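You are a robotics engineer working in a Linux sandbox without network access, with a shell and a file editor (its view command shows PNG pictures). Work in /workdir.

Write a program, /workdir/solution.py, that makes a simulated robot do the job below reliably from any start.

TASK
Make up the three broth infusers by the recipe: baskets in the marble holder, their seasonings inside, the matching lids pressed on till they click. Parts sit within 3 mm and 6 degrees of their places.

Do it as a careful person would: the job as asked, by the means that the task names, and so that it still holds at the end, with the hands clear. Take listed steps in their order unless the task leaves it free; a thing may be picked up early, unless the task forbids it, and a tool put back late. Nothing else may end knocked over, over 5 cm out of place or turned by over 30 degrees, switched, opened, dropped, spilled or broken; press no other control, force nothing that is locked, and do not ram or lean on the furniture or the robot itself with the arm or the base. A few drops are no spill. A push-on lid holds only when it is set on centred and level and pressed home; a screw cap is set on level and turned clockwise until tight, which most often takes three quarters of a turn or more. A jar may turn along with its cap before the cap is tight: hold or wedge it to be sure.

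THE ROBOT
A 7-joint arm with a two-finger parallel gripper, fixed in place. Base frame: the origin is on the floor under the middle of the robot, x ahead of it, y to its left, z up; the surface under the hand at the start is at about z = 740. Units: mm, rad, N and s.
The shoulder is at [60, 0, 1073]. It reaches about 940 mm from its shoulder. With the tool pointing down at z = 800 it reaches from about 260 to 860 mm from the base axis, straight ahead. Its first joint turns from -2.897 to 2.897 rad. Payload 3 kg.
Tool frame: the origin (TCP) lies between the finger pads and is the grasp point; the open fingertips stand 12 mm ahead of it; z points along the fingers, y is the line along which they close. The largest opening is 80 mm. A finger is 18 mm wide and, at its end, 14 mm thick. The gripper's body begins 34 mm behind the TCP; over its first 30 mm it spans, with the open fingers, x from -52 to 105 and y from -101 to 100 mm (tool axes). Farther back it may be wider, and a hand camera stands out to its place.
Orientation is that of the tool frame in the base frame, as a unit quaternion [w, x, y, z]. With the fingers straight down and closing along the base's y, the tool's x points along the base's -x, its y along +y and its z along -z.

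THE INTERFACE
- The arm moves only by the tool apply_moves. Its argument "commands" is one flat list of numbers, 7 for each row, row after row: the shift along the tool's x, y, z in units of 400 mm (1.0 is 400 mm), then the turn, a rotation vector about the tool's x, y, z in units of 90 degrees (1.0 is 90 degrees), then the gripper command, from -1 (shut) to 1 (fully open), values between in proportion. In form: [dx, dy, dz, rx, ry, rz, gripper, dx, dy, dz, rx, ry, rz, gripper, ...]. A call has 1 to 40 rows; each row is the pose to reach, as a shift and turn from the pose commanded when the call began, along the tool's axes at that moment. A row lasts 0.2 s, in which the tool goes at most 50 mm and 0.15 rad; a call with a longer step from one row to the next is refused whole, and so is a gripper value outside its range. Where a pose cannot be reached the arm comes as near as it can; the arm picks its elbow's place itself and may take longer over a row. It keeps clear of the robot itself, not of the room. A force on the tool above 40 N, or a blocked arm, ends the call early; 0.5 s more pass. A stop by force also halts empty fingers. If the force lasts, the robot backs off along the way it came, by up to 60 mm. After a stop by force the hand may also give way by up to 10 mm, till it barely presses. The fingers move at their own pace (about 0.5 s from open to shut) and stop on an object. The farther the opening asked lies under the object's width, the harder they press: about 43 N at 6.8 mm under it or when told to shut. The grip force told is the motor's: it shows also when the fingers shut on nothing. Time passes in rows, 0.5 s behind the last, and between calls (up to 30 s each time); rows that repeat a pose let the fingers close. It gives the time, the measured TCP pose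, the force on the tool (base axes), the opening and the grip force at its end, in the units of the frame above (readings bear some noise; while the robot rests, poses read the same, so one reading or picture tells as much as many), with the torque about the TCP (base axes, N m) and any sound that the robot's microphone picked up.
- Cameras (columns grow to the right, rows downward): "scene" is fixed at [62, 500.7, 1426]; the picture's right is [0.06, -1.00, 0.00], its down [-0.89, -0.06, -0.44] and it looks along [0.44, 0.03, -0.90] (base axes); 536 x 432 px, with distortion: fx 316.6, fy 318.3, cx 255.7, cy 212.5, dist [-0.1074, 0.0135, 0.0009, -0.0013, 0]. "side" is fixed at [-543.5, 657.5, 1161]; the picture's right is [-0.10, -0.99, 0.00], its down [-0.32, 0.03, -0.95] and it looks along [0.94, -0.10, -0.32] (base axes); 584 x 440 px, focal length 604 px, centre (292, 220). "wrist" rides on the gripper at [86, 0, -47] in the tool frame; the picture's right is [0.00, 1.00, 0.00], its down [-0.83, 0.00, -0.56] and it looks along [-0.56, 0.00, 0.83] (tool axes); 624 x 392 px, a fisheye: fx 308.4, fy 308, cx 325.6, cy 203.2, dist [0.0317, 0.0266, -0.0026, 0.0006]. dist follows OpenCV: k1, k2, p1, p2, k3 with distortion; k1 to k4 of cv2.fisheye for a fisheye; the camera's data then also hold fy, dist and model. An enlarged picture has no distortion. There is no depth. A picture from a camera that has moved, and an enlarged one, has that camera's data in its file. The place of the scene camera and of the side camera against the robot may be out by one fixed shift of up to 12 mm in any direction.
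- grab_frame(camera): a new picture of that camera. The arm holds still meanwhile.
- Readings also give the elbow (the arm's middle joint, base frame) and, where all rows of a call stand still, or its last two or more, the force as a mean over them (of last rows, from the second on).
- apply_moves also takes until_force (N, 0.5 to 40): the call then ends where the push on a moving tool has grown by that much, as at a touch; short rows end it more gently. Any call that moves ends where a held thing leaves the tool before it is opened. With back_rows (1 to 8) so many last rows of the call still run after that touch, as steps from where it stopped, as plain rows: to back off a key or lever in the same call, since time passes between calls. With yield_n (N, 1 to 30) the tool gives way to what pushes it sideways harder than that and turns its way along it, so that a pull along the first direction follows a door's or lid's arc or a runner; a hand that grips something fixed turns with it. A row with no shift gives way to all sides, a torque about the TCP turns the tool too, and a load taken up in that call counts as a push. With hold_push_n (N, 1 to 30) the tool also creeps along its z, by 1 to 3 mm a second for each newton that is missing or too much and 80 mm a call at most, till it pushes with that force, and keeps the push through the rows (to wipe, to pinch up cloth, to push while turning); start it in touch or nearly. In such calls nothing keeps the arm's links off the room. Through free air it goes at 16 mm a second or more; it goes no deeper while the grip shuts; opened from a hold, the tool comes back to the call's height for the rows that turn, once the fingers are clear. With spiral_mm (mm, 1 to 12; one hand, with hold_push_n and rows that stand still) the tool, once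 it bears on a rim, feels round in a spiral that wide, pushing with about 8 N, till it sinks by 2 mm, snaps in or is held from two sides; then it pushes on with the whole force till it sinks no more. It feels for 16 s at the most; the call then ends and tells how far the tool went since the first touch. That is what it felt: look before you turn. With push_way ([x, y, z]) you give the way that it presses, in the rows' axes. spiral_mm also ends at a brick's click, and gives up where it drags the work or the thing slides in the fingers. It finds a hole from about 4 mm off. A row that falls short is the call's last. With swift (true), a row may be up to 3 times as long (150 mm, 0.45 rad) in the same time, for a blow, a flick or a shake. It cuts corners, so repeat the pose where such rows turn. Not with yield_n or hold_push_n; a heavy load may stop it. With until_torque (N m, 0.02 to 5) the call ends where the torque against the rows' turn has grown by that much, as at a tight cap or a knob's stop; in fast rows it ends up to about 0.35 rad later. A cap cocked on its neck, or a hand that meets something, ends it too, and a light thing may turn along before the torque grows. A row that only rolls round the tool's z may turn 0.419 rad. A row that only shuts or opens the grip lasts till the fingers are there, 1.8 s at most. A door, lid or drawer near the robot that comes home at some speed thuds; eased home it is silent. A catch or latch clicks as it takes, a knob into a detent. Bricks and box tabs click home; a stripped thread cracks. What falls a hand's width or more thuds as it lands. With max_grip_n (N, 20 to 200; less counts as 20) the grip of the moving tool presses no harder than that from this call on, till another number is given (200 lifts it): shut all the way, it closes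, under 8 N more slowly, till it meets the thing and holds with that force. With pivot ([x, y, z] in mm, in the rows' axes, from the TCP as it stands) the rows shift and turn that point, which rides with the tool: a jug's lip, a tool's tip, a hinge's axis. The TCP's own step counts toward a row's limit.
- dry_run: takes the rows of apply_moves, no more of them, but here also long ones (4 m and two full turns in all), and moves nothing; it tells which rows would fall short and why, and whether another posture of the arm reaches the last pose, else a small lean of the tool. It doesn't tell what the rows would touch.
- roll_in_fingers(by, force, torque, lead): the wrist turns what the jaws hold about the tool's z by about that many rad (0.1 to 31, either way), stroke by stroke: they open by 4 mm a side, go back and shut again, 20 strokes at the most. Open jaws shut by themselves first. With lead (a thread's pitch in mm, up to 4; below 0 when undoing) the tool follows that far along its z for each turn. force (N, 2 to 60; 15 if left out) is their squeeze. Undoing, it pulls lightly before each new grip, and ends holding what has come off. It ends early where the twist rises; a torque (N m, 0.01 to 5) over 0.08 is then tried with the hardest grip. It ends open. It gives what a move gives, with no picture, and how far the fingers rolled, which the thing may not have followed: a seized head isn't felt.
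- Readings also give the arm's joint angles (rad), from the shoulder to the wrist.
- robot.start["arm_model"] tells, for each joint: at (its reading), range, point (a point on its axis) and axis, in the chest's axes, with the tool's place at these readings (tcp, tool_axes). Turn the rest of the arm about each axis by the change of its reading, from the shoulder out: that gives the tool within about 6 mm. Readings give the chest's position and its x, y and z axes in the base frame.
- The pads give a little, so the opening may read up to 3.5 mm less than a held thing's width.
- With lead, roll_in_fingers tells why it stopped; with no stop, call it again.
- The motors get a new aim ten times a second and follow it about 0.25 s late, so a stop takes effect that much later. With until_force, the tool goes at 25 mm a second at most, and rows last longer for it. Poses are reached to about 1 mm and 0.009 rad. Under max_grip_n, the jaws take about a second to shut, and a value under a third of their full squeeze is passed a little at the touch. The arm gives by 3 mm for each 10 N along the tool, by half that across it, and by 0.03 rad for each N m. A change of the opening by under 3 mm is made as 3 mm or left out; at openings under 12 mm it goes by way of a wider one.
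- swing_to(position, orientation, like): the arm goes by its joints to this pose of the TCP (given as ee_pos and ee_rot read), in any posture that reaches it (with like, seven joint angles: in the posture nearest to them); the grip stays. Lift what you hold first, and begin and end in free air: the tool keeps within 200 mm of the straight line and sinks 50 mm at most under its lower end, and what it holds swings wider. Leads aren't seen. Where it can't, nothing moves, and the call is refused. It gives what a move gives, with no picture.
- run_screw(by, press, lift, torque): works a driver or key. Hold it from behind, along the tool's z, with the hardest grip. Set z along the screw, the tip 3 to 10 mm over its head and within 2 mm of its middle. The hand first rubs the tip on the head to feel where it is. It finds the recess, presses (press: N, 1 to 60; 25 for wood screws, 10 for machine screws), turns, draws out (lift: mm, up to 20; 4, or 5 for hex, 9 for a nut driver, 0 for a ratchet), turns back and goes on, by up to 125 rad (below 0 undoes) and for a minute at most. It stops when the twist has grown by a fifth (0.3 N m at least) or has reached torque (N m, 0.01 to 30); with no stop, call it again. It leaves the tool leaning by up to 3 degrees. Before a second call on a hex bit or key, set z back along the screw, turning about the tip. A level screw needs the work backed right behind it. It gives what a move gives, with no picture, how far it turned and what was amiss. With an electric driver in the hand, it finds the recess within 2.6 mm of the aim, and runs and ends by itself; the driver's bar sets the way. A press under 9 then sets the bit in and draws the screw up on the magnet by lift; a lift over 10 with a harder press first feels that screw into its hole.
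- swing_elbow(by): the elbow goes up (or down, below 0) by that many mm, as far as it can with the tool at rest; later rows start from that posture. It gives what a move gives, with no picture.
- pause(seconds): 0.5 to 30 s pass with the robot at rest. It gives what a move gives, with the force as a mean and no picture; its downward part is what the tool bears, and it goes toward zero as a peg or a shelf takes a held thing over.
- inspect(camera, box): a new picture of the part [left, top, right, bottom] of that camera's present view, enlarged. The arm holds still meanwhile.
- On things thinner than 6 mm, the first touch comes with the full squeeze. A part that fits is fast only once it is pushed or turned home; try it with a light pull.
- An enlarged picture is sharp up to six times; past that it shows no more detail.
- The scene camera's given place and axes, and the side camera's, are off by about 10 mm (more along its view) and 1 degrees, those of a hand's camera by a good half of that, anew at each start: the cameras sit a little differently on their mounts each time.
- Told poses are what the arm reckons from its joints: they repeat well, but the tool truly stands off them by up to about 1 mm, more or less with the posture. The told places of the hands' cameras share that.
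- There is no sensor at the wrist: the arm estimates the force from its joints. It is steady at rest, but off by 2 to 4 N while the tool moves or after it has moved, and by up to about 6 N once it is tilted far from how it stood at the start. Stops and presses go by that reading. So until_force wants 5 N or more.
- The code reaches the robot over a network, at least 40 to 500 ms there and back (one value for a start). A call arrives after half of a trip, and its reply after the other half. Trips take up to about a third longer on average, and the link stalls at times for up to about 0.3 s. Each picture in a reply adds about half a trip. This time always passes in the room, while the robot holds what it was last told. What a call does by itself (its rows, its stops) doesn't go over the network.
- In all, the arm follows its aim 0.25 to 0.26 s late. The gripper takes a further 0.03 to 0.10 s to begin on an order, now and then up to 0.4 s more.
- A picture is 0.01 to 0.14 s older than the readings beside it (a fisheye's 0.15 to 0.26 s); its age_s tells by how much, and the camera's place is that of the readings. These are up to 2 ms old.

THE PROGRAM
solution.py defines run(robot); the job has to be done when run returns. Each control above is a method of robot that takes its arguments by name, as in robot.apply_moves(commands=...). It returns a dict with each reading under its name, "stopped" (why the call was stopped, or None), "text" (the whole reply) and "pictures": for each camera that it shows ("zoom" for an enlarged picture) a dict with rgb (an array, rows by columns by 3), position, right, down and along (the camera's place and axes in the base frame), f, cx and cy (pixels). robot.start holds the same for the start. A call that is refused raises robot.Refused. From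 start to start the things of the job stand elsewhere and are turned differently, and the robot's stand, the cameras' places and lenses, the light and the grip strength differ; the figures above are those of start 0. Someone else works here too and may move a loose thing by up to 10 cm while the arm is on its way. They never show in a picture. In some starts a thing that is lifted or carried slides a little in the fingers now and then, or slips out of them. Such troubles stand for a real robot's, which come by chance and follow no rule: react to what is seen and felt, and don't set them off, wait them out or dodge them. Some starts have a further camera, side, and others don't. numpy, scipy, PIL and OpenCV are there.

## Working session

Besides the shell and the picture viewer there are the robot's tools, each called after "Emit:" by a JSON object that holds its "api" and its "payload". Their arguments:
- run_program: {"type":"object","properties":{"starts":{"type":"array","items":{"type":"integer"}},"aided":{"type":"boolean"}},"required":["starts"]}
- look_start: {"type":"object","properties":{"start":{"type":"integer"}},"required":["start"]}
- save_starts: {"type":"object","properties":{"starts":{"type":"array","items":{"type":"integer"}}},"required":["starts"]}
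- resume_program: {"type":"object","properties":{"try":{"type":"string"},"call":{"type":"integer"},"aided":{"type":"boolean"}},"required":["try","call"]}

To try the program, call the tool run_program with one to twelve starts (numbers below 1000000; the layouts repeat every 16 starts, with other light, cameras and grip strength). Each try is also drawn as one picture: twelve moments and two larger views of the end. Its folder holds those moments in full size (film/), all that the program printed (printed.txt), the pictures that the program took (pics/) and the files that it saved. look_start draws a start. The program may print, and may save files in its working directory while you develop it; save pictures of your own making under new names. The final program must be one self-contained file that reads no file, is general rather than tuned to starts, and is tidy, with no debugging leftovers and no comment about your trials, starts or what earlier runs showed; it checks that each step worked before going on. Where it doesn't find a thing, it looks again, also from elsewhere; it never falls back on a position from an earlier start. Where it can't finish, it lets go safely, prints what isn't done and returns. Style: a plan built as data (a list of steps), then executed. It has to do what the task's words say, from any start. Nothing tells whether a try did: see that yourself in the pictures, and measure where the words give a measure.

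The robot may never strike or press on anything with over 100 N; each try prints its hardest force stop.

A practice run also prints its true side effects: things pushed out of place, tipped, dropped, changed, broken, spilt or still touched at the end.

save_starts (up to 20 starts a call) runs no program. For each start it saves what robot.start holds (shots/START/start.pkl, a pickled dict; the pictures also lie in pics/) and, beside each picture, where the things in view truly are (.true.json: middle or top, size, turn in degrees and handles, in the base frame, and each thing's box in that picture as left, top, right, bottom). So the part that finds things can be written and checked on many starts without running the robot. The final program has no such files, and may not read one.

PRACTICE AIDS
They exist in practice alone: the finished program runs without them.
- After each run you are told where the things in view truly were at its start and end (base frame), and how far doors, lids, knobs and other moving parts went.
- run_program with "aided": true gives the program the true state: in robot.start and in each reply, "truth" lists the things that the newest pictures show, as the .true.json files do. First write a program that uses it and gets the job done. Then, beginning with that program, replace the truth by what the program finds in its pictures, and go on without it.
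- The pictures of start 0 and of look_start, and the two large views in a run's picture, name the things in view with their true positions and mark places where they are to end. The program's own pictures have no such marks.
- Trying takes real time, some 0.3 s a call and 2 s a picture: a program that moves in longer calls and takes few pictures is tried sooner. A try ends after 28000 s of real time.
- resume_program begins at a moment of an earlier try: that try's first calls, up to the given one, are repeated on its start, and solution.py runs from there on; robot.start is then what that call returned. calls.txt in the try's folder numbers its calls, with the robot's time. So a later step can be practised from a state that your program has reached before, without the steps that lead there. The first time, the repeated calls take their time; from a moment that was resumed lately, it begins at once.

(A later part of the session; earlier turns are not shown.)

Emit:
{"api": "run_program", "payload": {"starts": [305,306,307,308,309,310,311,312,313,314,315]}}

```text
start 305: the program ran to its end; ended at 744 s after 336 calls; force stops 0; side effects: none; picture: runs/073_start305/film.png
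truly, at the start (base frame, mm): yellow infuser basket middle [722.0, -82.0, 767.0], turned -88.0 degrees; bouillon cube middle [769.0, 485.0, 759.0], turned -104.0 degrees; ginger chunk middle [713.0, 422.0, 760.0], turned -91.0 degrees; lime chunk middle [657.0, 358.0, 761.0], turned -78.0 degrees; spring onion chunk middle [589.0, 474.0, 760.0], turned -65.0 degrees; red infuser basket middle [896.0, -90.0, 767.0], turned -75.0 degrees; bouillon cube middle [772.0, 425.0, 759.0], turned -102.0 degrees; small peeled clove middle [649.0, 478.0, 760.0], turned -89.0 degrees; lemongrass chunk middle [597.0, 354.0, 759.0], turned -76.0 degrees; red cherry pepper middle [716.0, 362.0, 760.0], turned -63.0 degrees; green infuser basket middle [545.0, -81.0, 767.0], turned -114.0 degrees; bouillon cube middle [776.0, 365.0, 759.0], turned -100.0 degrees; carrot chunk middle [653.0, 418.0, 759.0], turned -87.0 degrees; mushroom cap middle [593.0, 414.0, 760.0], turned -74.0 degrees; small shallot middle [709.0, 481.0, 760.0], turned -111.0 degrees; yellow infuser lid middle [838.0, -185.0, 755.0], turned -111.0 degrees
truly, at the end (base frame, mm): yellow infuser basket middle [726.0, 202.0, 777.0], turned -169.0 degrees; bouillon cube middle [734.0, 193.0, 761.0], turned -82.0 degrees; ginger chunk middle [736.0, 208.0, 774.0], turned 13.0 degrees; lime chunk middle [729.0, 214.0, 759.0], turned 41.0 degrees; spring onion chunk middle [710.0, 194.0, 764.0], turned -74.0 degrees; red infuser basket middle [727.0, 110.0, 777.0], turned -120.0 degrees; bouillon cube middle [735.0, 102.0, 761.0], turned -101.0 degrees; small peeled clove middle [744.0, 117.0, 764.0], turned -25.0 degrees; lemongrass chunk middle [727.0, 124.0, 765.0], turned -24.0 degrees; red cherry pepper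 middle [711.0, 117.0, 762.0], turned 114.0 degrees; green infuser basket middle [726.0, 18.0, 777.0], turned -114.0 degrees; bouillon cube middle [734.0, 6.0, 761.0], turned -113.0 degrees; carrot chunk middle [728.0, 32.0, 767.0], turned -111.0 degrees; mushroom cap middle [741.0, 23.0, 763.0], turned -111.0 degrees; small shallot middle [709.0, 26.0, 762.0], turned -126.0 degrees; yellow infuser lid middle [726.0, 202.0, 813.0], turned -111.0 degrees
Could not seat the basket of the yellow infuser: stopped in row 4: the held thing left the tool; the commanded pose is now the measured one.
Could not seat the basket of the yellow infuser: stopped in row 4: the held thing left the tool; the commanded pose is now the measured one.

start 306: the program ran to its end; ended at 676 s after 317 calls; force stops 1, the hardest at 40 N; side effects: none; picture: runs/073_start306/film.png
truly, at the start (base frame, mm): yellow infuser basket middle [723.0, -107.0, 767.0], turned -96.0 degrees; bouillon cube middle [765.0, 444.0, 759.0], turned -120.0 degrees; ginger chunk middle [694.0, 398.0, 760.0], turned -107.0 degrees; lime chunk middle [623.0, 351.0, 761.0], turned -94.0 degrees; spring onion chunk middle [589.0, 481.0, 760.0], turned -81.0 degrees; red infuser basket middle [917.0, -81.0, 767.0], turned -112.0 degrees; bouillon cube middle [752.0, 385.0, 759.0], turned -118.0 degrees; small peeled clove middle [647.0, 468.0, 760.0], turned -105.0 degrees; lemongrass chunk middle [564.0, 364.0, 759.0], turned -92.0 degrees; red cherry pepper middle [681.0, 339.0, 760.0], turned -79.0 degrees; green infuser basket middle [528.0, -55.0, 767.0], turned -95.0 degrees; bouillon cube middle [740.0, 326.0, 759.0], turned -116.0 degrees; carrot chunk middle [635.0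, 410.0, 759.0], turned -103.0 degrees; mushroom cap middle [576.0, 422.0, 760.0], turned -90.0 degrees; small shallot middle [706.0, 456.0, 760.0], turned -127.0 degrees; yellow infuser lid middle [888.0, -169.0, 755.0], turned -87.0 degrees
truly, at the end (base frame, mm): yellow infuser basket middle [727.0, 202.0, 777.0], turned -87.0 degrees; bouillon cube middle [735.0, 195.0, 761.0], turned -75.0 degrees; ginger chunk middle [731.0, 187.0, 776.0], turned 178.0 degrees; lime chunk middle [731.0, 212.0, 759.0], turned -78.0 degrees; spring onion chunk middle [711.0, 193.0, 764.0], turned -74.0 degrees; red infuser basket middle [726.0, 110.0, 777.0], turned -127.0 degrees; bouillon cube middle [734.0, 103.0, 761.0], turned -97.0 degrees; small peeled clove middle [743.0, 117.0, 766.0], turned 150.0 degrees; lemongrass chunk middle [711.0, 121.0, 765.0], turned 128.0 degrees; red cherry pepper middle [728.0, 122.0, 762.0], turned 105.0 degrees; green infuser basket middle [727.0, 18.0, 777.0], turned -91.0 degrees; bouillon cube middle [734.0, 9.0, 761.0], turned -99.0 degrees; carrot chunk middle [733.0, 30.0, 764.0], turned -168.0 degrees; mushroom cap middle [717.0, 29.0, 777.0], turned -106.0 degrees; small shallot middle [715.0, 24.0, 762.0], turned -74.0 degrees; yellow infuser lid middle [727.0, 202.0, 813.0], turned -80.0 degrees
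Could not seat the basket of the red infuser: it is not in the fingers.
Could not press the lid of the red infuser: stopped in row 8: the held thing left the tool; the commanded pose is now the measured one.

start 307: the program ran to its end; ended at 544 s after 291 calls; force stops 0; side effects: none; picture: runs/073_start307/film.png
truly, at the start (base frame, mm): yellow infuser basket middle [578.0, 454.0, 767.0], turned -47.0 degrees; bouillon cube middle [221.0, 836.0, 759.0], turned -69.0 degrees; ginger chunk middle [212.0, 752.0, 760.0], turned -56.0 degrees; lime chunk middle [203.0, 667.0, 761.0], turned -43.0 degrees; spring onion chunk middle [81.0, 723.0, 760.0], turned -30.0 degrees; red infuser basket middle [654.0, 502.0, 767.0], turned -58.0 degrees; bouillon cube middle [259.0, 789.0, 759.0], turned -67.0 degrees; small peeled clove middle [128.0, 761.0, 760.0], turned -54.0 degrees; lemongrass chunk middle [156.0, 630.0, 759.0], turned -41.0 degrees; red cherry pepper middle [249.0, 704.0, 760.0], turned -28.0 degrees; green infuser basket middle [410.0, 317.0, 767.0], turned -21.0 degrees; bouillon cube middle [296.0, 742.0, 759.0], turned -65.0 degrees; carrot chunk middle [165.0, 714.0, 759.0], turned -52.0 degrees; mushroom cap middle [118.0, 676.0, 760.0], turned -39.0 degrees; small shallot middle [174.0, 798.0, 760.0], turned -76.0 degrees; yellow infuser lid middle [756.0, 463.0, 755.0], turned -26.0 degrees
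truly, at the end (base frame, mm): yellow infuser basket middle [371.0, 657.0, 777.0], turned -39.0 degrees; bouillon cube middle [385.0, 659.0, 761.0], turned -149.0 degrees; ginger chunk middle [372.0, 675.0, 763.0], turned 146.0 degrees; lime chunk middle [359.0, 663.0, 763.0], turned -119.0 degrees; spring onion chunk middle [363.0, 642.0, 764.0], turned -49.0 degrees; red infuser basket middle [436.0, 592.0, 777.0], turned -59.0 degrees; bouillon cube middle [449.0, 591.0, 761.0], turned -52.0 degrees; small peeled clove middle [443.0, 605.0, 763.0], turned -140.0 degrees; lemongrass chunk middle [422.0, 600.0, 762.0], turned 55.0 degrees; red cherry pepper middle [428.0, 575.0, 764.0], turned -61.0 degrees; green infuser basket middle [501.0, 526.0, 777.0], turned -34.0 degrees; bouillon cube middle [509.0, 526.0, 761.0], turned -68.0 degrees; carrot chunk middle [516.0, 531.0, 779.0], turned -98.0 degrees; mushroom cap middle [489.0, 537.0, 764.0], turned -29.0 degrees; small shallot middle [485.0, 518.0, 762.0], turned -49.0 degrees; yellow infuser lid middle [371.0, 657.0, 813.0], turned -25.0 degrees

start 308: the program ran to its end; ended at 583 s after 281 calls; force stops 0; side effects: none; picture: runs/073_start308/film.png
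truly, at the start (base frame, mm): yellow infuser basket middle [586.0, 431.0, 767.0], turned -38.0 degrees; bouillon cube middle [240.0, 855.0, 759.0], turned -73.0 degrees; ginger chunk middle [225.0, 772.0, 760.0], turned -60.0 degrees; lime chunk middle [211.0, 688.0, 761.0], turned -47.0 degrees; spring onion chunk middle [93.0, 752.0, 760.0], turned -34.0 degrees; red infuser basket middle [638.0, 498.0, 767.0], turned -32.0 degrees; bouillon cube middle [275.0, 806.0, 759.0], turned -71.0 degrees; small peeled clove middle [142.0, 786.0, 760.0], turned -58.0 degrees; lemongrass chunk middle [162.0, 654.0, 759.0], turned -45.0 degrees; red cherry pepper middle [260.0, 723.0, 760.0], turned -32.0 degrees; green infuser basket middle [448.0, 330.0, 767.0], turned -23.0 degrees; bouillon cube middle [309.0, 757.0, 759.0], turned -69.0 degrees; carrot chunk middle [176.0, 737.0, 759.0], turned -56.0 degrees; mushroom cap middle [127.0, 703.0, 760.0], turned -43.0 degrees; small shallot middle [191.0, 821.0, 760.0], turned -80.0 degrees; yellow infuser lid middle [764.0, 447.0, 755.0], turned -31.0 degrees
truly, at the end (base frame, mm): yellow infuser basket middle [370.0, 656.0, 777.0], turned -36.0 degrees; bouillon cube middle [384.0, 659.0, 761.0], turned -154.0 degrees; ginger chunk middle [369.0, 675.0, 763.0], turned 175.0 degrees; lime chunk middle [360.0, 658.0, 763.0], turned -49.0 degrees; spring onion chunk middle [366.0, 639.0, 764.0], turned -25.0 degrees; red infuser basket middle [436.0, 592.0, 777.0], turned -32.0 degrees; bouillon cube middle [448.0, 590.0, 761.0], turned -54.0 degrees; small peeled clove middle [446.0, 608.0, 765.0], turned -23.0 degrees; lemongrass chunk middle [431.0, 597.0, 764.0], turned 145.0 degrees; red cherry pepper middle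 [421.0, 583.0, 761.0], turned 138.0 degrees; green infuser basket middle [501.0, 525.0, 777.0], turned -23.0 degrees; bouillon cube middle [513.0, 526.0, 761.0], turned -146.0 degrees; carrot chunk middle [499.0, 542.0, 764.0], turned 6.0 degrees; mushroom cap middle [487.0, 522.0, 762.0], turned -48.0 degrees; small shallot middle [501.0, 509.0, 763.0], turned 180.0 degrees; yellow infuser lid middle [370.0, 656.0, 813.0], turned -31.0 degrees

start 309: the program ran to its end; ended at 168 s after 89 calls; force stops 0; side effects: none; picture: runs/073_start309/film.png
truly, at the start (base frame, mm): yellow infuser basket middle [561.0, 446.0, 767.0], turned -43.0 degrees; bouillon cube middle [186.0, 835.0, 759.0], turned -59.0 degrees; ginger chunk middle [192.0, 750.0, 760.0], turned -46.0 degrees; lime chunk middle [198.0, 666.0, 761.0], turned -33.0 degrees; spring onion chunk middle [68.0, 699.0, 760.0], turned -20.0 degrees; red infuser basket middle [651.0, 503.0, 767.0], turned -19.0 degrees; bouillon cube middle [231.0, 796.0, 759.0], turned -57.0 degrees; small peeled clove middle [108.0, 744.0, 760.0], turned -44.0 degrees; lemongrass chunk middle [159.0, 620.0, 759.0], turned -31.0 degrees; red cherry pepper middle [238.0, 711.0, 760.0], turned -18.0 degrees; green infuser basket middle [454.0, 385.0, 767.0], turned -16.0 degrees; bouillon cube middle [277.0, 756.0, 759.0], turned -55.0 degrees; carrot chunk middle [153.0, 705.0, 759.0], turned -42.0 degrees; mushroom cap middle [114.0, 660.0, 760.0], turned -29.0 degrees; small shallot middle [147.0, 789.0, 760.0], turned -66.0 degrees; yellow infuser lid middle [775.0, 513.0, 755.0], turned -64.0 degrees
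truly, at the end (base frame, mm): yellow infuser basket middle [561.0, 446.0, 767.0], turned -43.0 degrees; bouillon cube middle [186.0, 835.0, 759.0], turned -59.0 degrees; ginger chunk middle [192.0, 750.0, 760.0], turned -46.0 degrees; lime chunk middle [198.0, 666.0, 761.0], turned -33.0 degrees; spring onion chunk middle [68.0, 699.0, 760.0], turned -20.0 degrees; red infuser basket middle [603.0, 565.0, 769.0], turned 38.0 degrees; bouillon cube middle [231.0, 796.0, 759.0], turned -57.0 degrees; small peeled clove middle [108.0, 744.0, 760.0], turned -44.0 degrees; lemongrass chunk middle [159.0, 620.0, 759.0], turned -31.0 degrees; red cherry pepper middle [238.0, 711.0, 760.0], turned -18.0 degrees; green infuser basket middle [500.0, 527.0, 777.0], turned -17.0 degrees; bouillon cube middle [277.0, 756.0, 759.0], turned -55.0 degrees; carrot chunk middle [153.0, 705.0, 759.0], turned -42.0 degrees; mushroom cap middle [114.0, 660.0, 760.0], turned -29.0 degrees; small shallot middle [147.0, 789.0, 760.0], turned -66.0 degrees; yellow infuser lid middle [775.0, 513.0, 755.0], turned -64.0 degrees
Could not seat the basket of the red infuser: stopped in row 4: the held thing left the tool; the commanded pose is now the measured one.
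Could not seat the basket of the red infuser: no room to grip the fallen basket.
Could not seat the basket of the red infuser: no room to grip the fallen basket.
Could not seat the basket of the red infuser: no room to grip the fallen basket.
Could not seat the basket of the red infuser: no room to grip the fallen basket.
Not done: seat the basket of the red infuser.
Not done: seat the basket of the yellow infuser.
Not done: add the cube of the green infuser.
Not done: add the cube of the red infuser.
Not done: add the cube of the yellow infuser.
Not done: add the spring onion of the yellow infuser.
Not done: add the lime of the yellow infuser.
Not done: add the ginger of the yellow infuser.
Not done: add the chilli of the red infuser.
Not done: add the lemongrass of the red infuser.
Not done: add the garlic of the red infuser.
Not done: add the shallot of the green infuser.
Not done: add the mushroom of the green infuser.
Not done: add the carrot of the green infuser.
Not done: press the lid of the green infuser.
Not done: press the lid of the red infuser.
Not done: press the lid of the yellow infuser.

start 310: the program ran to its end; ended at 543 s after 289 calls; force stops 0; side effects: none; picture: runs/073_start310/film.png
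truly, at the start (base frame, mm): yellow infuser basket middle [581.0, 429.0, 767.0], turned -56.0 degrees; bouillon cube middle [222.0, 834.0, 759.0], turned -64.0 degrees; ginger chunk middle [221.0, 749.0, 760.0], turned -51.0 degrees; lime chunk middle [220.0, 664.0, 761.0], turned -38.0 degrees; spring onion chunk middle [93.0, 709.0, 760.0], turned -25.0 degrees; red infuser basket middle [660.0, 528.0, 767.0], turned -35.0 degrees; bouillon cube middle [264.0, 791.0, 759.0], turned -62.0 degrees; small peeled clove middle [136.0, 751.0, 760.0], turned -49.0 degrees; lemongrass chunk middle [176.0, 623.0, 759.0], turned -36.0 degrees; red cherry pepper middle [263.0, 706.0, 760.0], turned -23.0 degrees; green infuser basket middle [383.0, 414.0, 767.0], turned -50.0 degrees; bouillon cube middle [306.0, 748.0, 759.0], turned -60.0 degrees; carrot chunk middle [178.0, 707.0, 759.0], turned -47.0 degrees; mushroom cap middle [135.0, 666.0, 760.0], turned -34.0 degrees; small shallot middle [179.0, 792.0, 760.0], turned -71.0 degrees; yellow infuser lid middle [768.0, 494.0, 755.0], turned -35.0 degrees
truly, at the end (base frame, mm): yellow infuser basket middle [370.0, 657.0, 777.0], turned -43.0 degrees; bouillon cube middle [382.0, 658.0, 761.0], turned -158.0 degrees; ginger chunk middle [363.0, 657.0, 772.0], turned -126.0 degrees; lime chunk middle [362.0, 667.0, 759.0], turned 17.0 degrees; spring onion chunk middle [366.0, 639.0, 764.0], turned -31.0 degrees; red infuser basket middle [436.0, 591.0, 777.0], turned -50.0 degrees; bouillon cube middle [450.0, 590.0, 761.0], turned -45.0 degrees; small peeled clove middle [443.0, 606.0, 766.0], turned -162.0 degrees; lemongrass chunk middle [423.0, 601.0, 762.0], turned 53.0 degrees; red cherry pepper middle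 [430.0, 574.0, 765.0], turned -72.0 degrees; green infuser basket middle [501.0, 526.0, 777.0], turned -31.0 degrees; bouillon cube middle [519.0, 527.0, 761.0], turned -85.0 degrees; carrot chunk middle [502.0, 515.0, 764.0], turned 8.0 degrees; mushroom cap middle [503.0, 543.0, 762.0], turned -34.0 degrees; small shallot middle [484.0, 519.0, 761.0], turned -82.0 degrees; yellow infuser lid middle [370.0, 657.0, 813.0], turned -25.0 degrees

start 311: the program ran to its end; ended at 529 s after 286 calls; force stops 0; side effects: none; picture: runs/073_start311/film.png
truly, at the start (base frame, mm): yellow infuser basket middle [585.0, 428.0, 767.0], turned -44.0 degrees; bouillon cube middle [221.0, 829.0, 759.0], turned -69.0 degrees; ginger chunk middle [212.0, 745.0, 760.0], turned -56.0 degrees; lime chunk middle [204.0, 660.0, 761.0], turned -43.0 degrees; spring onion chunk middle [81.0, 715.0, 760.0], turned -30.0 degrees; red infuser basket middle [681.0, 537.0, 767.0], turned -35.0 degrees; bouillon cube middle [259.0, 782.0, 759.0], turned -67.0 degrees; small peeled clove middle [128.0, 753.0, 760.0], turned -54.0 degrees; lemongrass chunk middle [157.0, 622.0, 759.0], turned -41.0 degrees; red cherry pepper middle [250.0, 698.0, 760.0], turned -28.0 degrees; green infuser basket middle [433.0, 318.0, 767.0], turned -39.0 degrees; bouillon cube middle [297.0, 736.0, 759.0], turned -65.0 degrees; carrot chunk middle [166.0, 706.0, 759.0], turned -52.0 degrees; mushroom cap middle [119.0, 669.0, 760.0], turned -39.0 degrees; small shallot middle [174.0, 791.0, 760.0], turned -76.0 degrees; yellow infuser lid middle [739.0, 471.0, 755.0], turned -42.0 degrees
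truly, at the end (base frame, mm): yellow infuser basket middle [370.0, 657.0, 777.0], turned -44.0 degrees; bouillon cube middle [383.0, 656.0, 761.0], turned -144.0 degrees; ginger chunk middle [358.0, 654.0, 766.0], turned -148.0 degrees; lime chunk middle [366.0, 670.0, 759.0], turned 17.0 degrees; spring onion chunk middle [364.0, 639.0, 764.0], turned -49.0 degrees; red infuser basket middle [435.0, 591.0, 777.0], turned -46.0 degrees; bouillon cube middle [446.0, 591.0, 761.0], turned -50.0 degrees; small peeled clove middle [437.0, 609.0, 763.0], turned 151.0 degrees; lemongrass chunk middle [423.0, 596.0, 762.0], turned -148.0 degrees; red cherry pepper middle [426.0, 576.0, 763.0], turned -135.0 degrees; green infuser basket middle [501.0, 527.0, 777.0], turned -38.0 degrees; bouillon cube middle [510.0, 526.0, 761.0], turned -163.0 degrees; carrot chunk middle [500.0, 543.0, 764.0], turned 11.0 degrees; mushroom cap middle [496.0, 510.0, 764.0], turned 32.0 degrees; small shallot middle [485.0, 528.0, 762.0], turned -48.0 degrees; yellow infuser lid middle [370.0, 657.0, 813.0], turned -42.0 degrees

start 312: the program ran to its end; ended at 602 s after 280 calls; force stops 0; side effects: none; picture: runs/073_start312/film.png
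truly, at the start (base frame, mm): yellow infuser basket middle [584.0, 434.0, 767.0], turned -51.0 degrees; bouillon cube middle [212.0, 840.0, 759.0], turned -59.0 degrees; ginger chunk middle [217.0, 756.0, 760.0], turned -46.0 degrees; lime chunk middle [223.0, 671.0, 761.0], turned -33.0 degrees; spring onion chunk middle [93.0, 705.0, 760.0], turned -20.0 degrees; red infuser basket middle [695.0, 565.0, 767.0], turned -41.0 degrees; bouillon cube middle [257.0, 800.0, 759.0], turned -57.0 degrees; small peeled clove middle [133.0, 750.0, 760.0], turned -44.0 degrees; lemongrass chunk middle [183.0, 626.0, 759.0], turned -31.0 degrees; red cherry pepper middle [262.0, 716.0, 760.0], turned -18.0 degrees; green infuser basket middle [369.0, 379.0, 767.0], turned -49.0 degrees; bouillon cube middle [302.0, 761.0, 759.0], turned -55.0 degrees; carrot chunk middle [178.0, 710.0, 759.0], turned -42.0 degrees; mushroom cap middle [138.0, 665.0, 760.0], turned -29.0 degrees; small shallot middle [172.0, 795.0, 760.0], turned -66.0 degrees; yellow infuser lid middle [756.0, 434.0, 755.0], turned -14.0 degrees
truly, at the end (base frame, mm): yellow infuser basket middle [371.0, 657.0, 777.0], turned -50.0 degrees; bouillon cube middle [388.0, 658.0, 761.0], turned -164.0 degrees; ginger chunk middle [370.0, 659.0, 772.0], turned -116.0 degrees; lime chunk middle [362.0, 667.0, 759.0], turned 40.0 degrees; spring onion chunk middle [363.0, 640.0, 764.0], turned -64.0 degrees; red infuser basket middle [436.0, 591.0, 777.0], turned -71.0 degrees; bouillon cube middle [447.0, 592.0, 761.0], turned -54.0 degrees; small peeled clove middle [446.0, 591.0, 776.0], turned 39.0 degrees; lemongrass chunk middle [431.0, 606.0, 765.0], turned 23.0 degrees; red cherry pepper middle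 [421.0, 585.0, 762.0], turned 149.0 degrees; green infuser basket middle [501.0, 526.0, 777.0], turned -50.0 degrees; bouillon cube middle [515.0, 527.0, 761.0], turned -52.0 degrees; carrot chunk middle [502.0, 540.0, 764.0], turned -50.0 degrees; mushroom cap middle [485.0, 532.0, 766.0], turned -6.0 degrees; small shallot middle [504.0, 508.0, 762.0], turned -163.0 degrees; yellow infuser lid middle [371.0, 657.0, 813.0], turned -14.0 degrees

start 313: the program ran to its end; ended at 552 s after 281 calls; force stops 0; side effects: none; picture: runs/073_start313/film.png
truly, at the start (base frame, mm): yellow infuser basket middle [580.0, 448.0, 767.0], turned -51.0 degrees; bouillon cube middle [204.0, 835.0, 759.0], turned -64.0 degrees; ginger chunk middle [203.0, 750.0, 760.0], turned -51.0 degrees; lime chunk middle [202.0, 665.0, 761.0], turned -38.0 degrees; spring onion chunk middle [75.0, 709.0, 760.0], turned -25.0 degrees; red infuser basket middle [623.0, 592.0, 767.0], turned -17.0 degrees; bouillon cube middle [246.0, 792.0, 759.0], turned -62.0 degrees; small peeled clove middle [118.0, 751.0, 760.0], turned -49.0 degrees; lemongrass chunk middle [159.0, 623.0, 759.0], turned -36.0 degrees; red cherry pepper middle [245.0, 707.0, 760.0], turned -23.0 degrees; green infuser basket middle [447.0, 313.0, 767.0], turned -10.0 degrees; bouillon cube middle [288.0, 749.0, 759.0], turned -60.0 degrees; carrot chunk middle [160.0, 708.0, 759.0], turned -47.0 degrees; mushroom cap middle [117.0, 666.0, 760.0], turned -34.0 degrees; small shallot middle [161.0, 793.0, 760.0], turned -71.0 degrees; yellow infuser lid middle [714.0, 466.0, 755.0], turned -74.0 degrees
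truly, at the end (base frame, mm): yellow infuser basket middle [371.0, 657.0, 777.0], turned -81.0 degrees; bouillon cube middle [386.0, 657.0, 761.0], turned -176.0 degrees; ginger chunk middle [370.0, 659.0, 772.0], turned -122.0 degrees; lime chunk middle [367.0, 670.0, 759.0], turned 9.0 degrees; spring onion chunk middle [361.0, 642.0, 764.0], turned -71.0 degrees; red infuser basket middle [435.0, 592.0, 777.0], turned -16.0 degrees; bouillon cube middle [446.0, 591.0, 761.0], turned -50.0 degrees; small peeled clove middle [439.0, 608.0, 765.0], turned -159.0 degrees; lemongrass chunk middle [425.0, 596.0, 761.0], turned 38.0 degrees; red cherry pepper middle [425.0, 577.0, 764.0], turned -91.0 degrees; green infuser basket middle [501.0, 527.0, 777.0], turned -9.0 degrees; bouillon cube middle [511.0, 529.0, 761.0], turned -79.0 degrees; carrot chunk middle [498.0, 541.0, 773.0], turned -41.0 degrees; mushroom cap middle [489.0, 525.0, 762.0], turned -33.0 degrees; small shallot middle [503.0, 511.0, 763.0], turned 174.0 degrees; yellow infuser lid middle [371.0, 657.0, 813.0], turned -74.0 degrees

start 314: the program ran to its end; ended at 551 s after 287 calls; force stops 0; side effects: none; picture: runs/073_start314/film.png
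truly, at the start (base frame, mm): yellow infuser basket middle [581.0, 457.0, 767.0], turned -50.0 degrees; bouillon cube middle [182.0, 838.0, 759.0], turned -59.0 degrees; ginger chunk middle [187.0, 753.0, 760.0], turned -46.0 degrees; lime chunk middle [192.0, 668.0, 761.0], turned -33.0 degrees; spring onion chunk middle [63.0, 702.0, 760.0], turned -20.0 degrees; red infuser basket middle [668.0, 590.0, 767.0], turned -25.0 degrees; bouillon cube middle [227.0, 798.0, 759.0], turned -57.0 degrees; small peeled clove middle [102.0, 747.0, 760.0], turned -44.0 degrees; lemongrass chunk middle [153.0, 623.0, 759.0], turned -31.0 degrees; red cherry pepper middle [232.0, 713.0, 760.0], turned -18.0 degrees; green infuser basket middle [406.0, 433.0, 767.0], turned -16.0 degrees; bouillon cube middle [272.0, 758.0, 759.0], turned -55.0 degrees; carrot chunk middle [147.0, 708.0, 759.0], turned -42.0 degrees; mushroom cap middle [108.0, 663.0, 760.0], turned -29.0 degrees; small shallot middle [142.0, 793.0, 760.0], turned -66.0 degrees; yellow infuser lid middle [712.0, 432.0, 755.0], turned -57.0 degrees
truly, at the end (base frame, mm): yellow infuser basket middle [370.0, 657.0, 777.0], turned -51.0 degrees; bouillon cube middle [385.0, 658.0, 761.0], turned 174.0 degrees; ginger chunk middle [370.0, 659.0, 771.0], turned 64.0 degrees; lime chunk middle [366.0, 669.0, 759.0], turned 17.0 degrees; spring onion chunk middle [361.0, 641.0, 764.0], turned -79.0 degrees; red infuser basket middle [435.0, 591.0, 777.0], turned -26.0 degrees; bouillon cube middle [448.0, 592.0, 761.0], turned -53.0 degrees; small peeled clove middle [438.0, 605.0, 764.0], turned -153.0 degrees; lemongrass chunk middle [420.0, 595.0, 762.0], turned 69.0 degrees; red cherry pepper middle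 [440.0, 576.0, 762.0], turned -4.0 degrees; green infuser basket middle [501.0, 526.0, 777.0], turned -16.0 degrees; bouillon cube middle [514.0, 528.0, 761.0], turned -59.0 degrees; carrot chunk middle [500.0, 540.0, 764.0], turned 33.0 degrees; mushroom cap middle [498.0, 510.0, 763.0], turned 69.0 degrees; small shallot middle [484.0, 526.0, 762.0], turned -127.0 degrees; yellow infuser lid middle [370.0, 657.0, 813.0], turned -57.0 degrees

start 315: the program ran to its end; ended at 601 s after 296 calls; force stops 0; side effects: none; picture: runs/073_start315/film.png
truly, at the start (base frame, mm): yellow infuser basket middle [575.0, 439.0, 767.0], turned -27.0 degrees; bouillon cube middle [130.0, 827.0, 759.0], turned -46.0 degrees; ginger chunk middle [155.0, 746.0, 760.0], turned -33.0 degrees; lime chunk middle [180.0, 665.0, 761.0], turned -20.0 degrees; spring onion chunk middle [45.0, 668.0, 760.0], turned -7.0 degrees; red infuser basket middle [673.0, 613.0, 767.0], turned -27.0 degrees; bouillon cube middle [183.0, 799.0, 759.0], turned -44.0 degrees; small peeled clove middle [74.0, 721.0, 760.0], turned -31.0 degrees; lemongrass chunk middle [151.0, 612.0, 759.0], turned -18.0 degrees; red cherry pepper middle [208.0, 718.0, 760.0], turned -5.0 degrees; green infuser basket middle [430.0, 389.0, 767.0], turned -28.0 degrees; bouillon cube middle [236.0, 770.0, 759.0], turned -42.0 degrees; carrot chunk middle [127.0, 693.0, 759.0], turned -29.0 degrees; mushroom cap middle [98.0, 640.0, 760.0], turned -16.0 degrees; small shallot middle [102.0, 774.0, 760.0], turned -53.0 degrees; yellow infuser lid middle [749.0, 475.0, 755.0], turned -29.0 degrees
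truly, at the end (base frame, mm): yellow infuser basket middle [370.0, 657.0, 777.0], turned -11.0 degrees; bouillon cube middle [380.0, 656.0, 761.0], turned -121.0 degrees; ginger chunk middle [364.0, 671.0, 765.0], turned -129.0 degrees; lime chunk middle [356.0, 657.0, 763.0], turned -44.0 degrees; spring onion chunk middle [364.0, 640.0, 764.0], turned -40.0 degrees; red infuser basket middle [436.0, 592.0, 777.0], turned -131.0 degrees; bouillon cube middle [448.0, 589.0, 761.0], turned -56.0 degrees; small peeled clove middle [449.0, 591.0, 776.0], turned -101.0 degrees; lemongrass chunk middle [429.0, 602.0, 765.0], turned -41.0 degrees; red cherry pepper middle [419.0, 587.0, 761.0], turned 140.0 degrees; green infuser basket middle [501.0, 527.0, 777.0], turned -27.0 degrees; bouillon cube middle [513.0, 528.0, 761.0], turned -41.0 degrees; carrot chunk middle [497.0, 539.0, 764.0], turned -129.0 degrees; mushroom cap middle [486.0, 523.0, 762.0], turned -22.0 degrees; small shallot middle [506.0, 509.0, 763.0], turned -6.0 degrees; yellow infuser lid middle [370.0, 657.0, 813.0], turned -29.0 degrees
Could not press the lid of the green infuser: stopped in row 8: the held thing left the tool; the commanded pose is now the measured one.
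```

View /workdir/runs/073_start309/film.png

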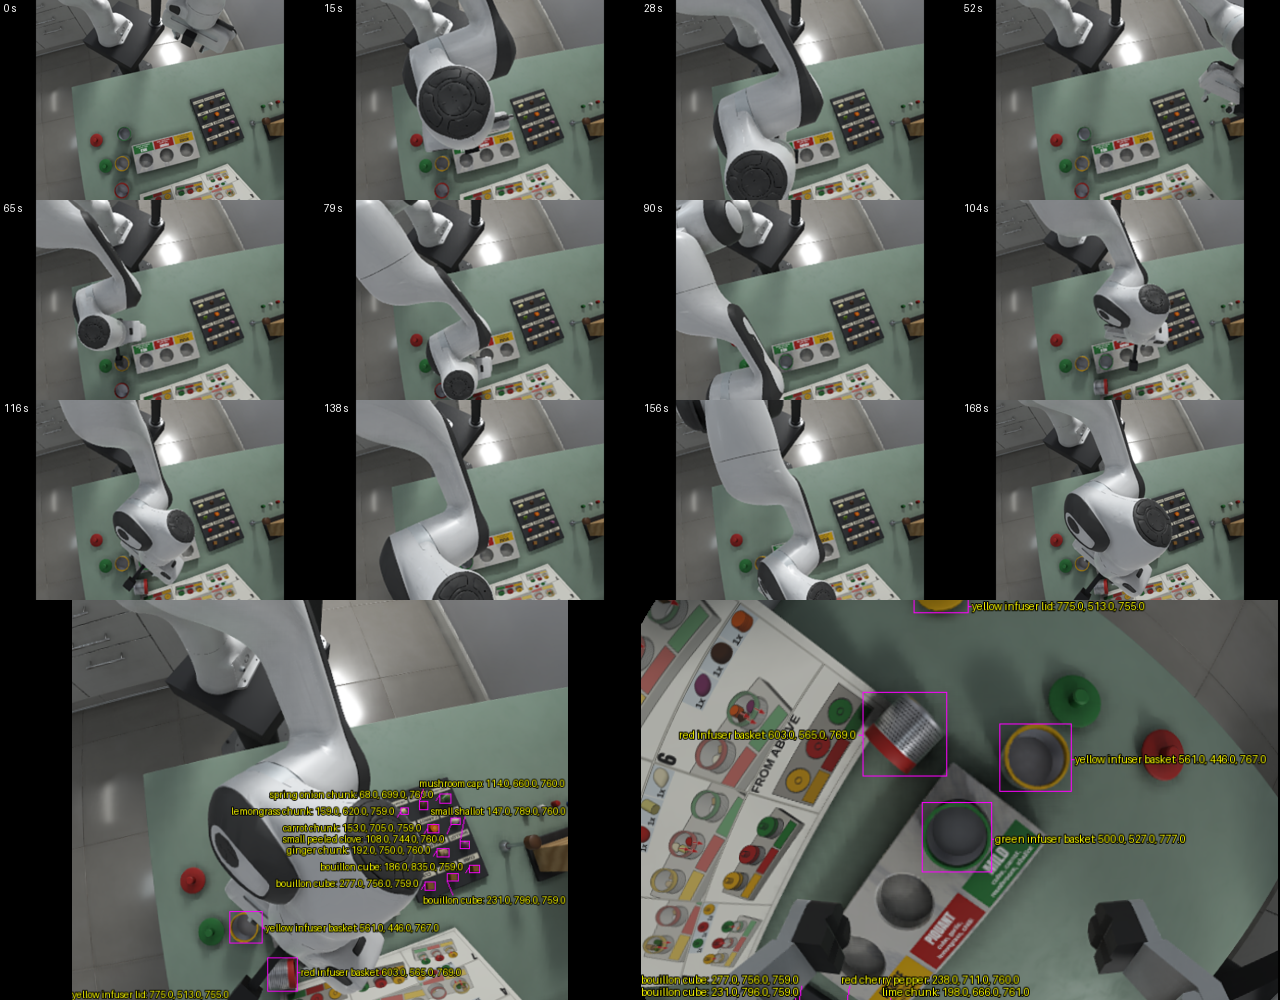

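```bash
cd /workdir && cat runs/073_start309/calls.txt | cut -c1-220 | tail -60; ls runs/073_start309/pics | tail -40; grep -n -i "force" runs/073_start306/calls.txt | grep -v until_force | cut -c1-250 | head
```

```text
30 68.2 s apply_moves
31 70.0 s apply_moves
32 71.6 s apply_moves
33 74.3 s apply_moves
34 74.6 s grab_frame
35 76.3 s apply_moves
36 79.0 s apply_moves
37 80.8 s apply_moves
38 82.2 s apply_moves
39 85.0 s apply_moves
40 85.2 s grab_frame
41 88.0 s apply_moves
42 88.3 s grab_frame
43 90.4 s apply_moves
44 93.6 s apply_moves
45 95.2 s apply_moves
46 97.1 s apply_moves
47 98.7 s apply_moves
48 100.1 s apply_moves
49 101.0 s apply_moves
50 103.9 s apply_moves
51 104.1 s grab_frame
52 107.0 s apply_moves
53 107.3 s grab_frame
54 110.2 s apply_moves
55 110.5 s grab_frame
56 112.8 s apply_moves
57 113.1 s grab_frame
58 115.8 s apply_moves
59 116.0 s grab_frame
60 120.3 s apply_moves
61 122.5 s apply_moves
62 122.7 s grab_frame
63 125.8 s apply_moves
64 126.0 s grab_frame
65 128.3 s apply_moves
66 128.5 s grab_frame
67 130.9 s apply_moves
68 131.1 s grab_frame
69 135.5 s apply_moves
70 137.7 s apply_moves
71 137.9 s grab_frame
72 140.9 s apply_moves
73 141.1 s grab_frame
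74 143.5 s apply_moves
75 143.7 s grab_frame
76 146.0 s apply_moves
77 146.3 s grab_frame
78 151.1 s apply_moves
79 153.3 s apply_moves
80 153.6 s grab_frame
81 156.5 s apply_moves
82 156.8 s grab_frame
83 159.2 s apply_moves
84 159.5 s grab_frame
85 161.8 s apply_moves
86 162.1 s grab_frame
87 166.2 s apply_moves
88 167.1 s apply_moves
89 168.2 s apply_moves
044_wrist.json
044_wrist.png
052_wrist.json
052_wrist.png
054_wrist.json
054_wrist.png
066_wrist.json
066_wrist.png
068_wrist.json
068_wrist.png
071_wrist.json
071_wrist.png
073_wrist.json
073_wrist.png
075_wrist.json
075_wrist.png
080_wrist.json
080_wrist.png
082_wrist.json
082_wrist.png
084_wrist.json
084_wrist.png
087_wrist.json
087_wrist.png
090_wrist.json
090_wrist.png
093_wrist.json
093_wrist.png
095_wrist.json
095_wrist.png
098_wrist.json
098_wrist.png
101_wrist.json
101_wrist.png
104_wrist.json
104_wrist.png
106_wrist.json
106_wrist.png
108_wrist.json
108_wrist.png
```

```bash
cd /workdir; wc -l src/*; cat build.sh; cat ed.py; cat sheet.py
```

```text
  105 src/00_head.py
  159 src/10_geometry.py
  106 src/20_arm.py
   90 src/30_view.py
   63 src/40_fit.py
   55 src/45_holder.py
  105 src/50_parts.py
   71 src/55_room.py
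   75 src/60_seasonings.py
  282 src/70_space.py
  437 src/80_cook.py
 1548 total
#!/bin/sh
cd /workdir
if [ "$1" = final ]; then cat src/*.py > solution.py; else cat src/*.py dev.py $1 > solution.py; fi
python -m py_compile solution.py
def sub(p,a,b):
    s=open('src/'+p).read(); assert s.count(a)>=1,(p,a); open('src/'+p,'w').write(s.replace(a,b))
def between(p,a,b,new):
    s=open('src/'+p).read(); i=s.index(a); j=s.index(b,i+1) if b else len(s); open('src/'+p,'w').write(s[:i]+new+s[j:])
import sys, glob
from PIL import Image, ImageDraw
run, out, starts = sys.argv[1], sys.argv[2], sys.argv[3:]
W,H=480,300
sheet=Image.new('RGB',(W*3,H*((len(starts)+2)//3)))
for k,s in enumerate(starts):
    im=Image.open(f'runs/{run}_start{s}/film.png').convert('RGB').crop((640,600,1280,1000)).resize((W,H),Image.LANCZOS)
    ImageDraw.Draw(im).text((6,H-14),s,fill=(255,255,255))
    sheet.paste(im,(k%3*W,k//3*H))
sheet.save(out)
```

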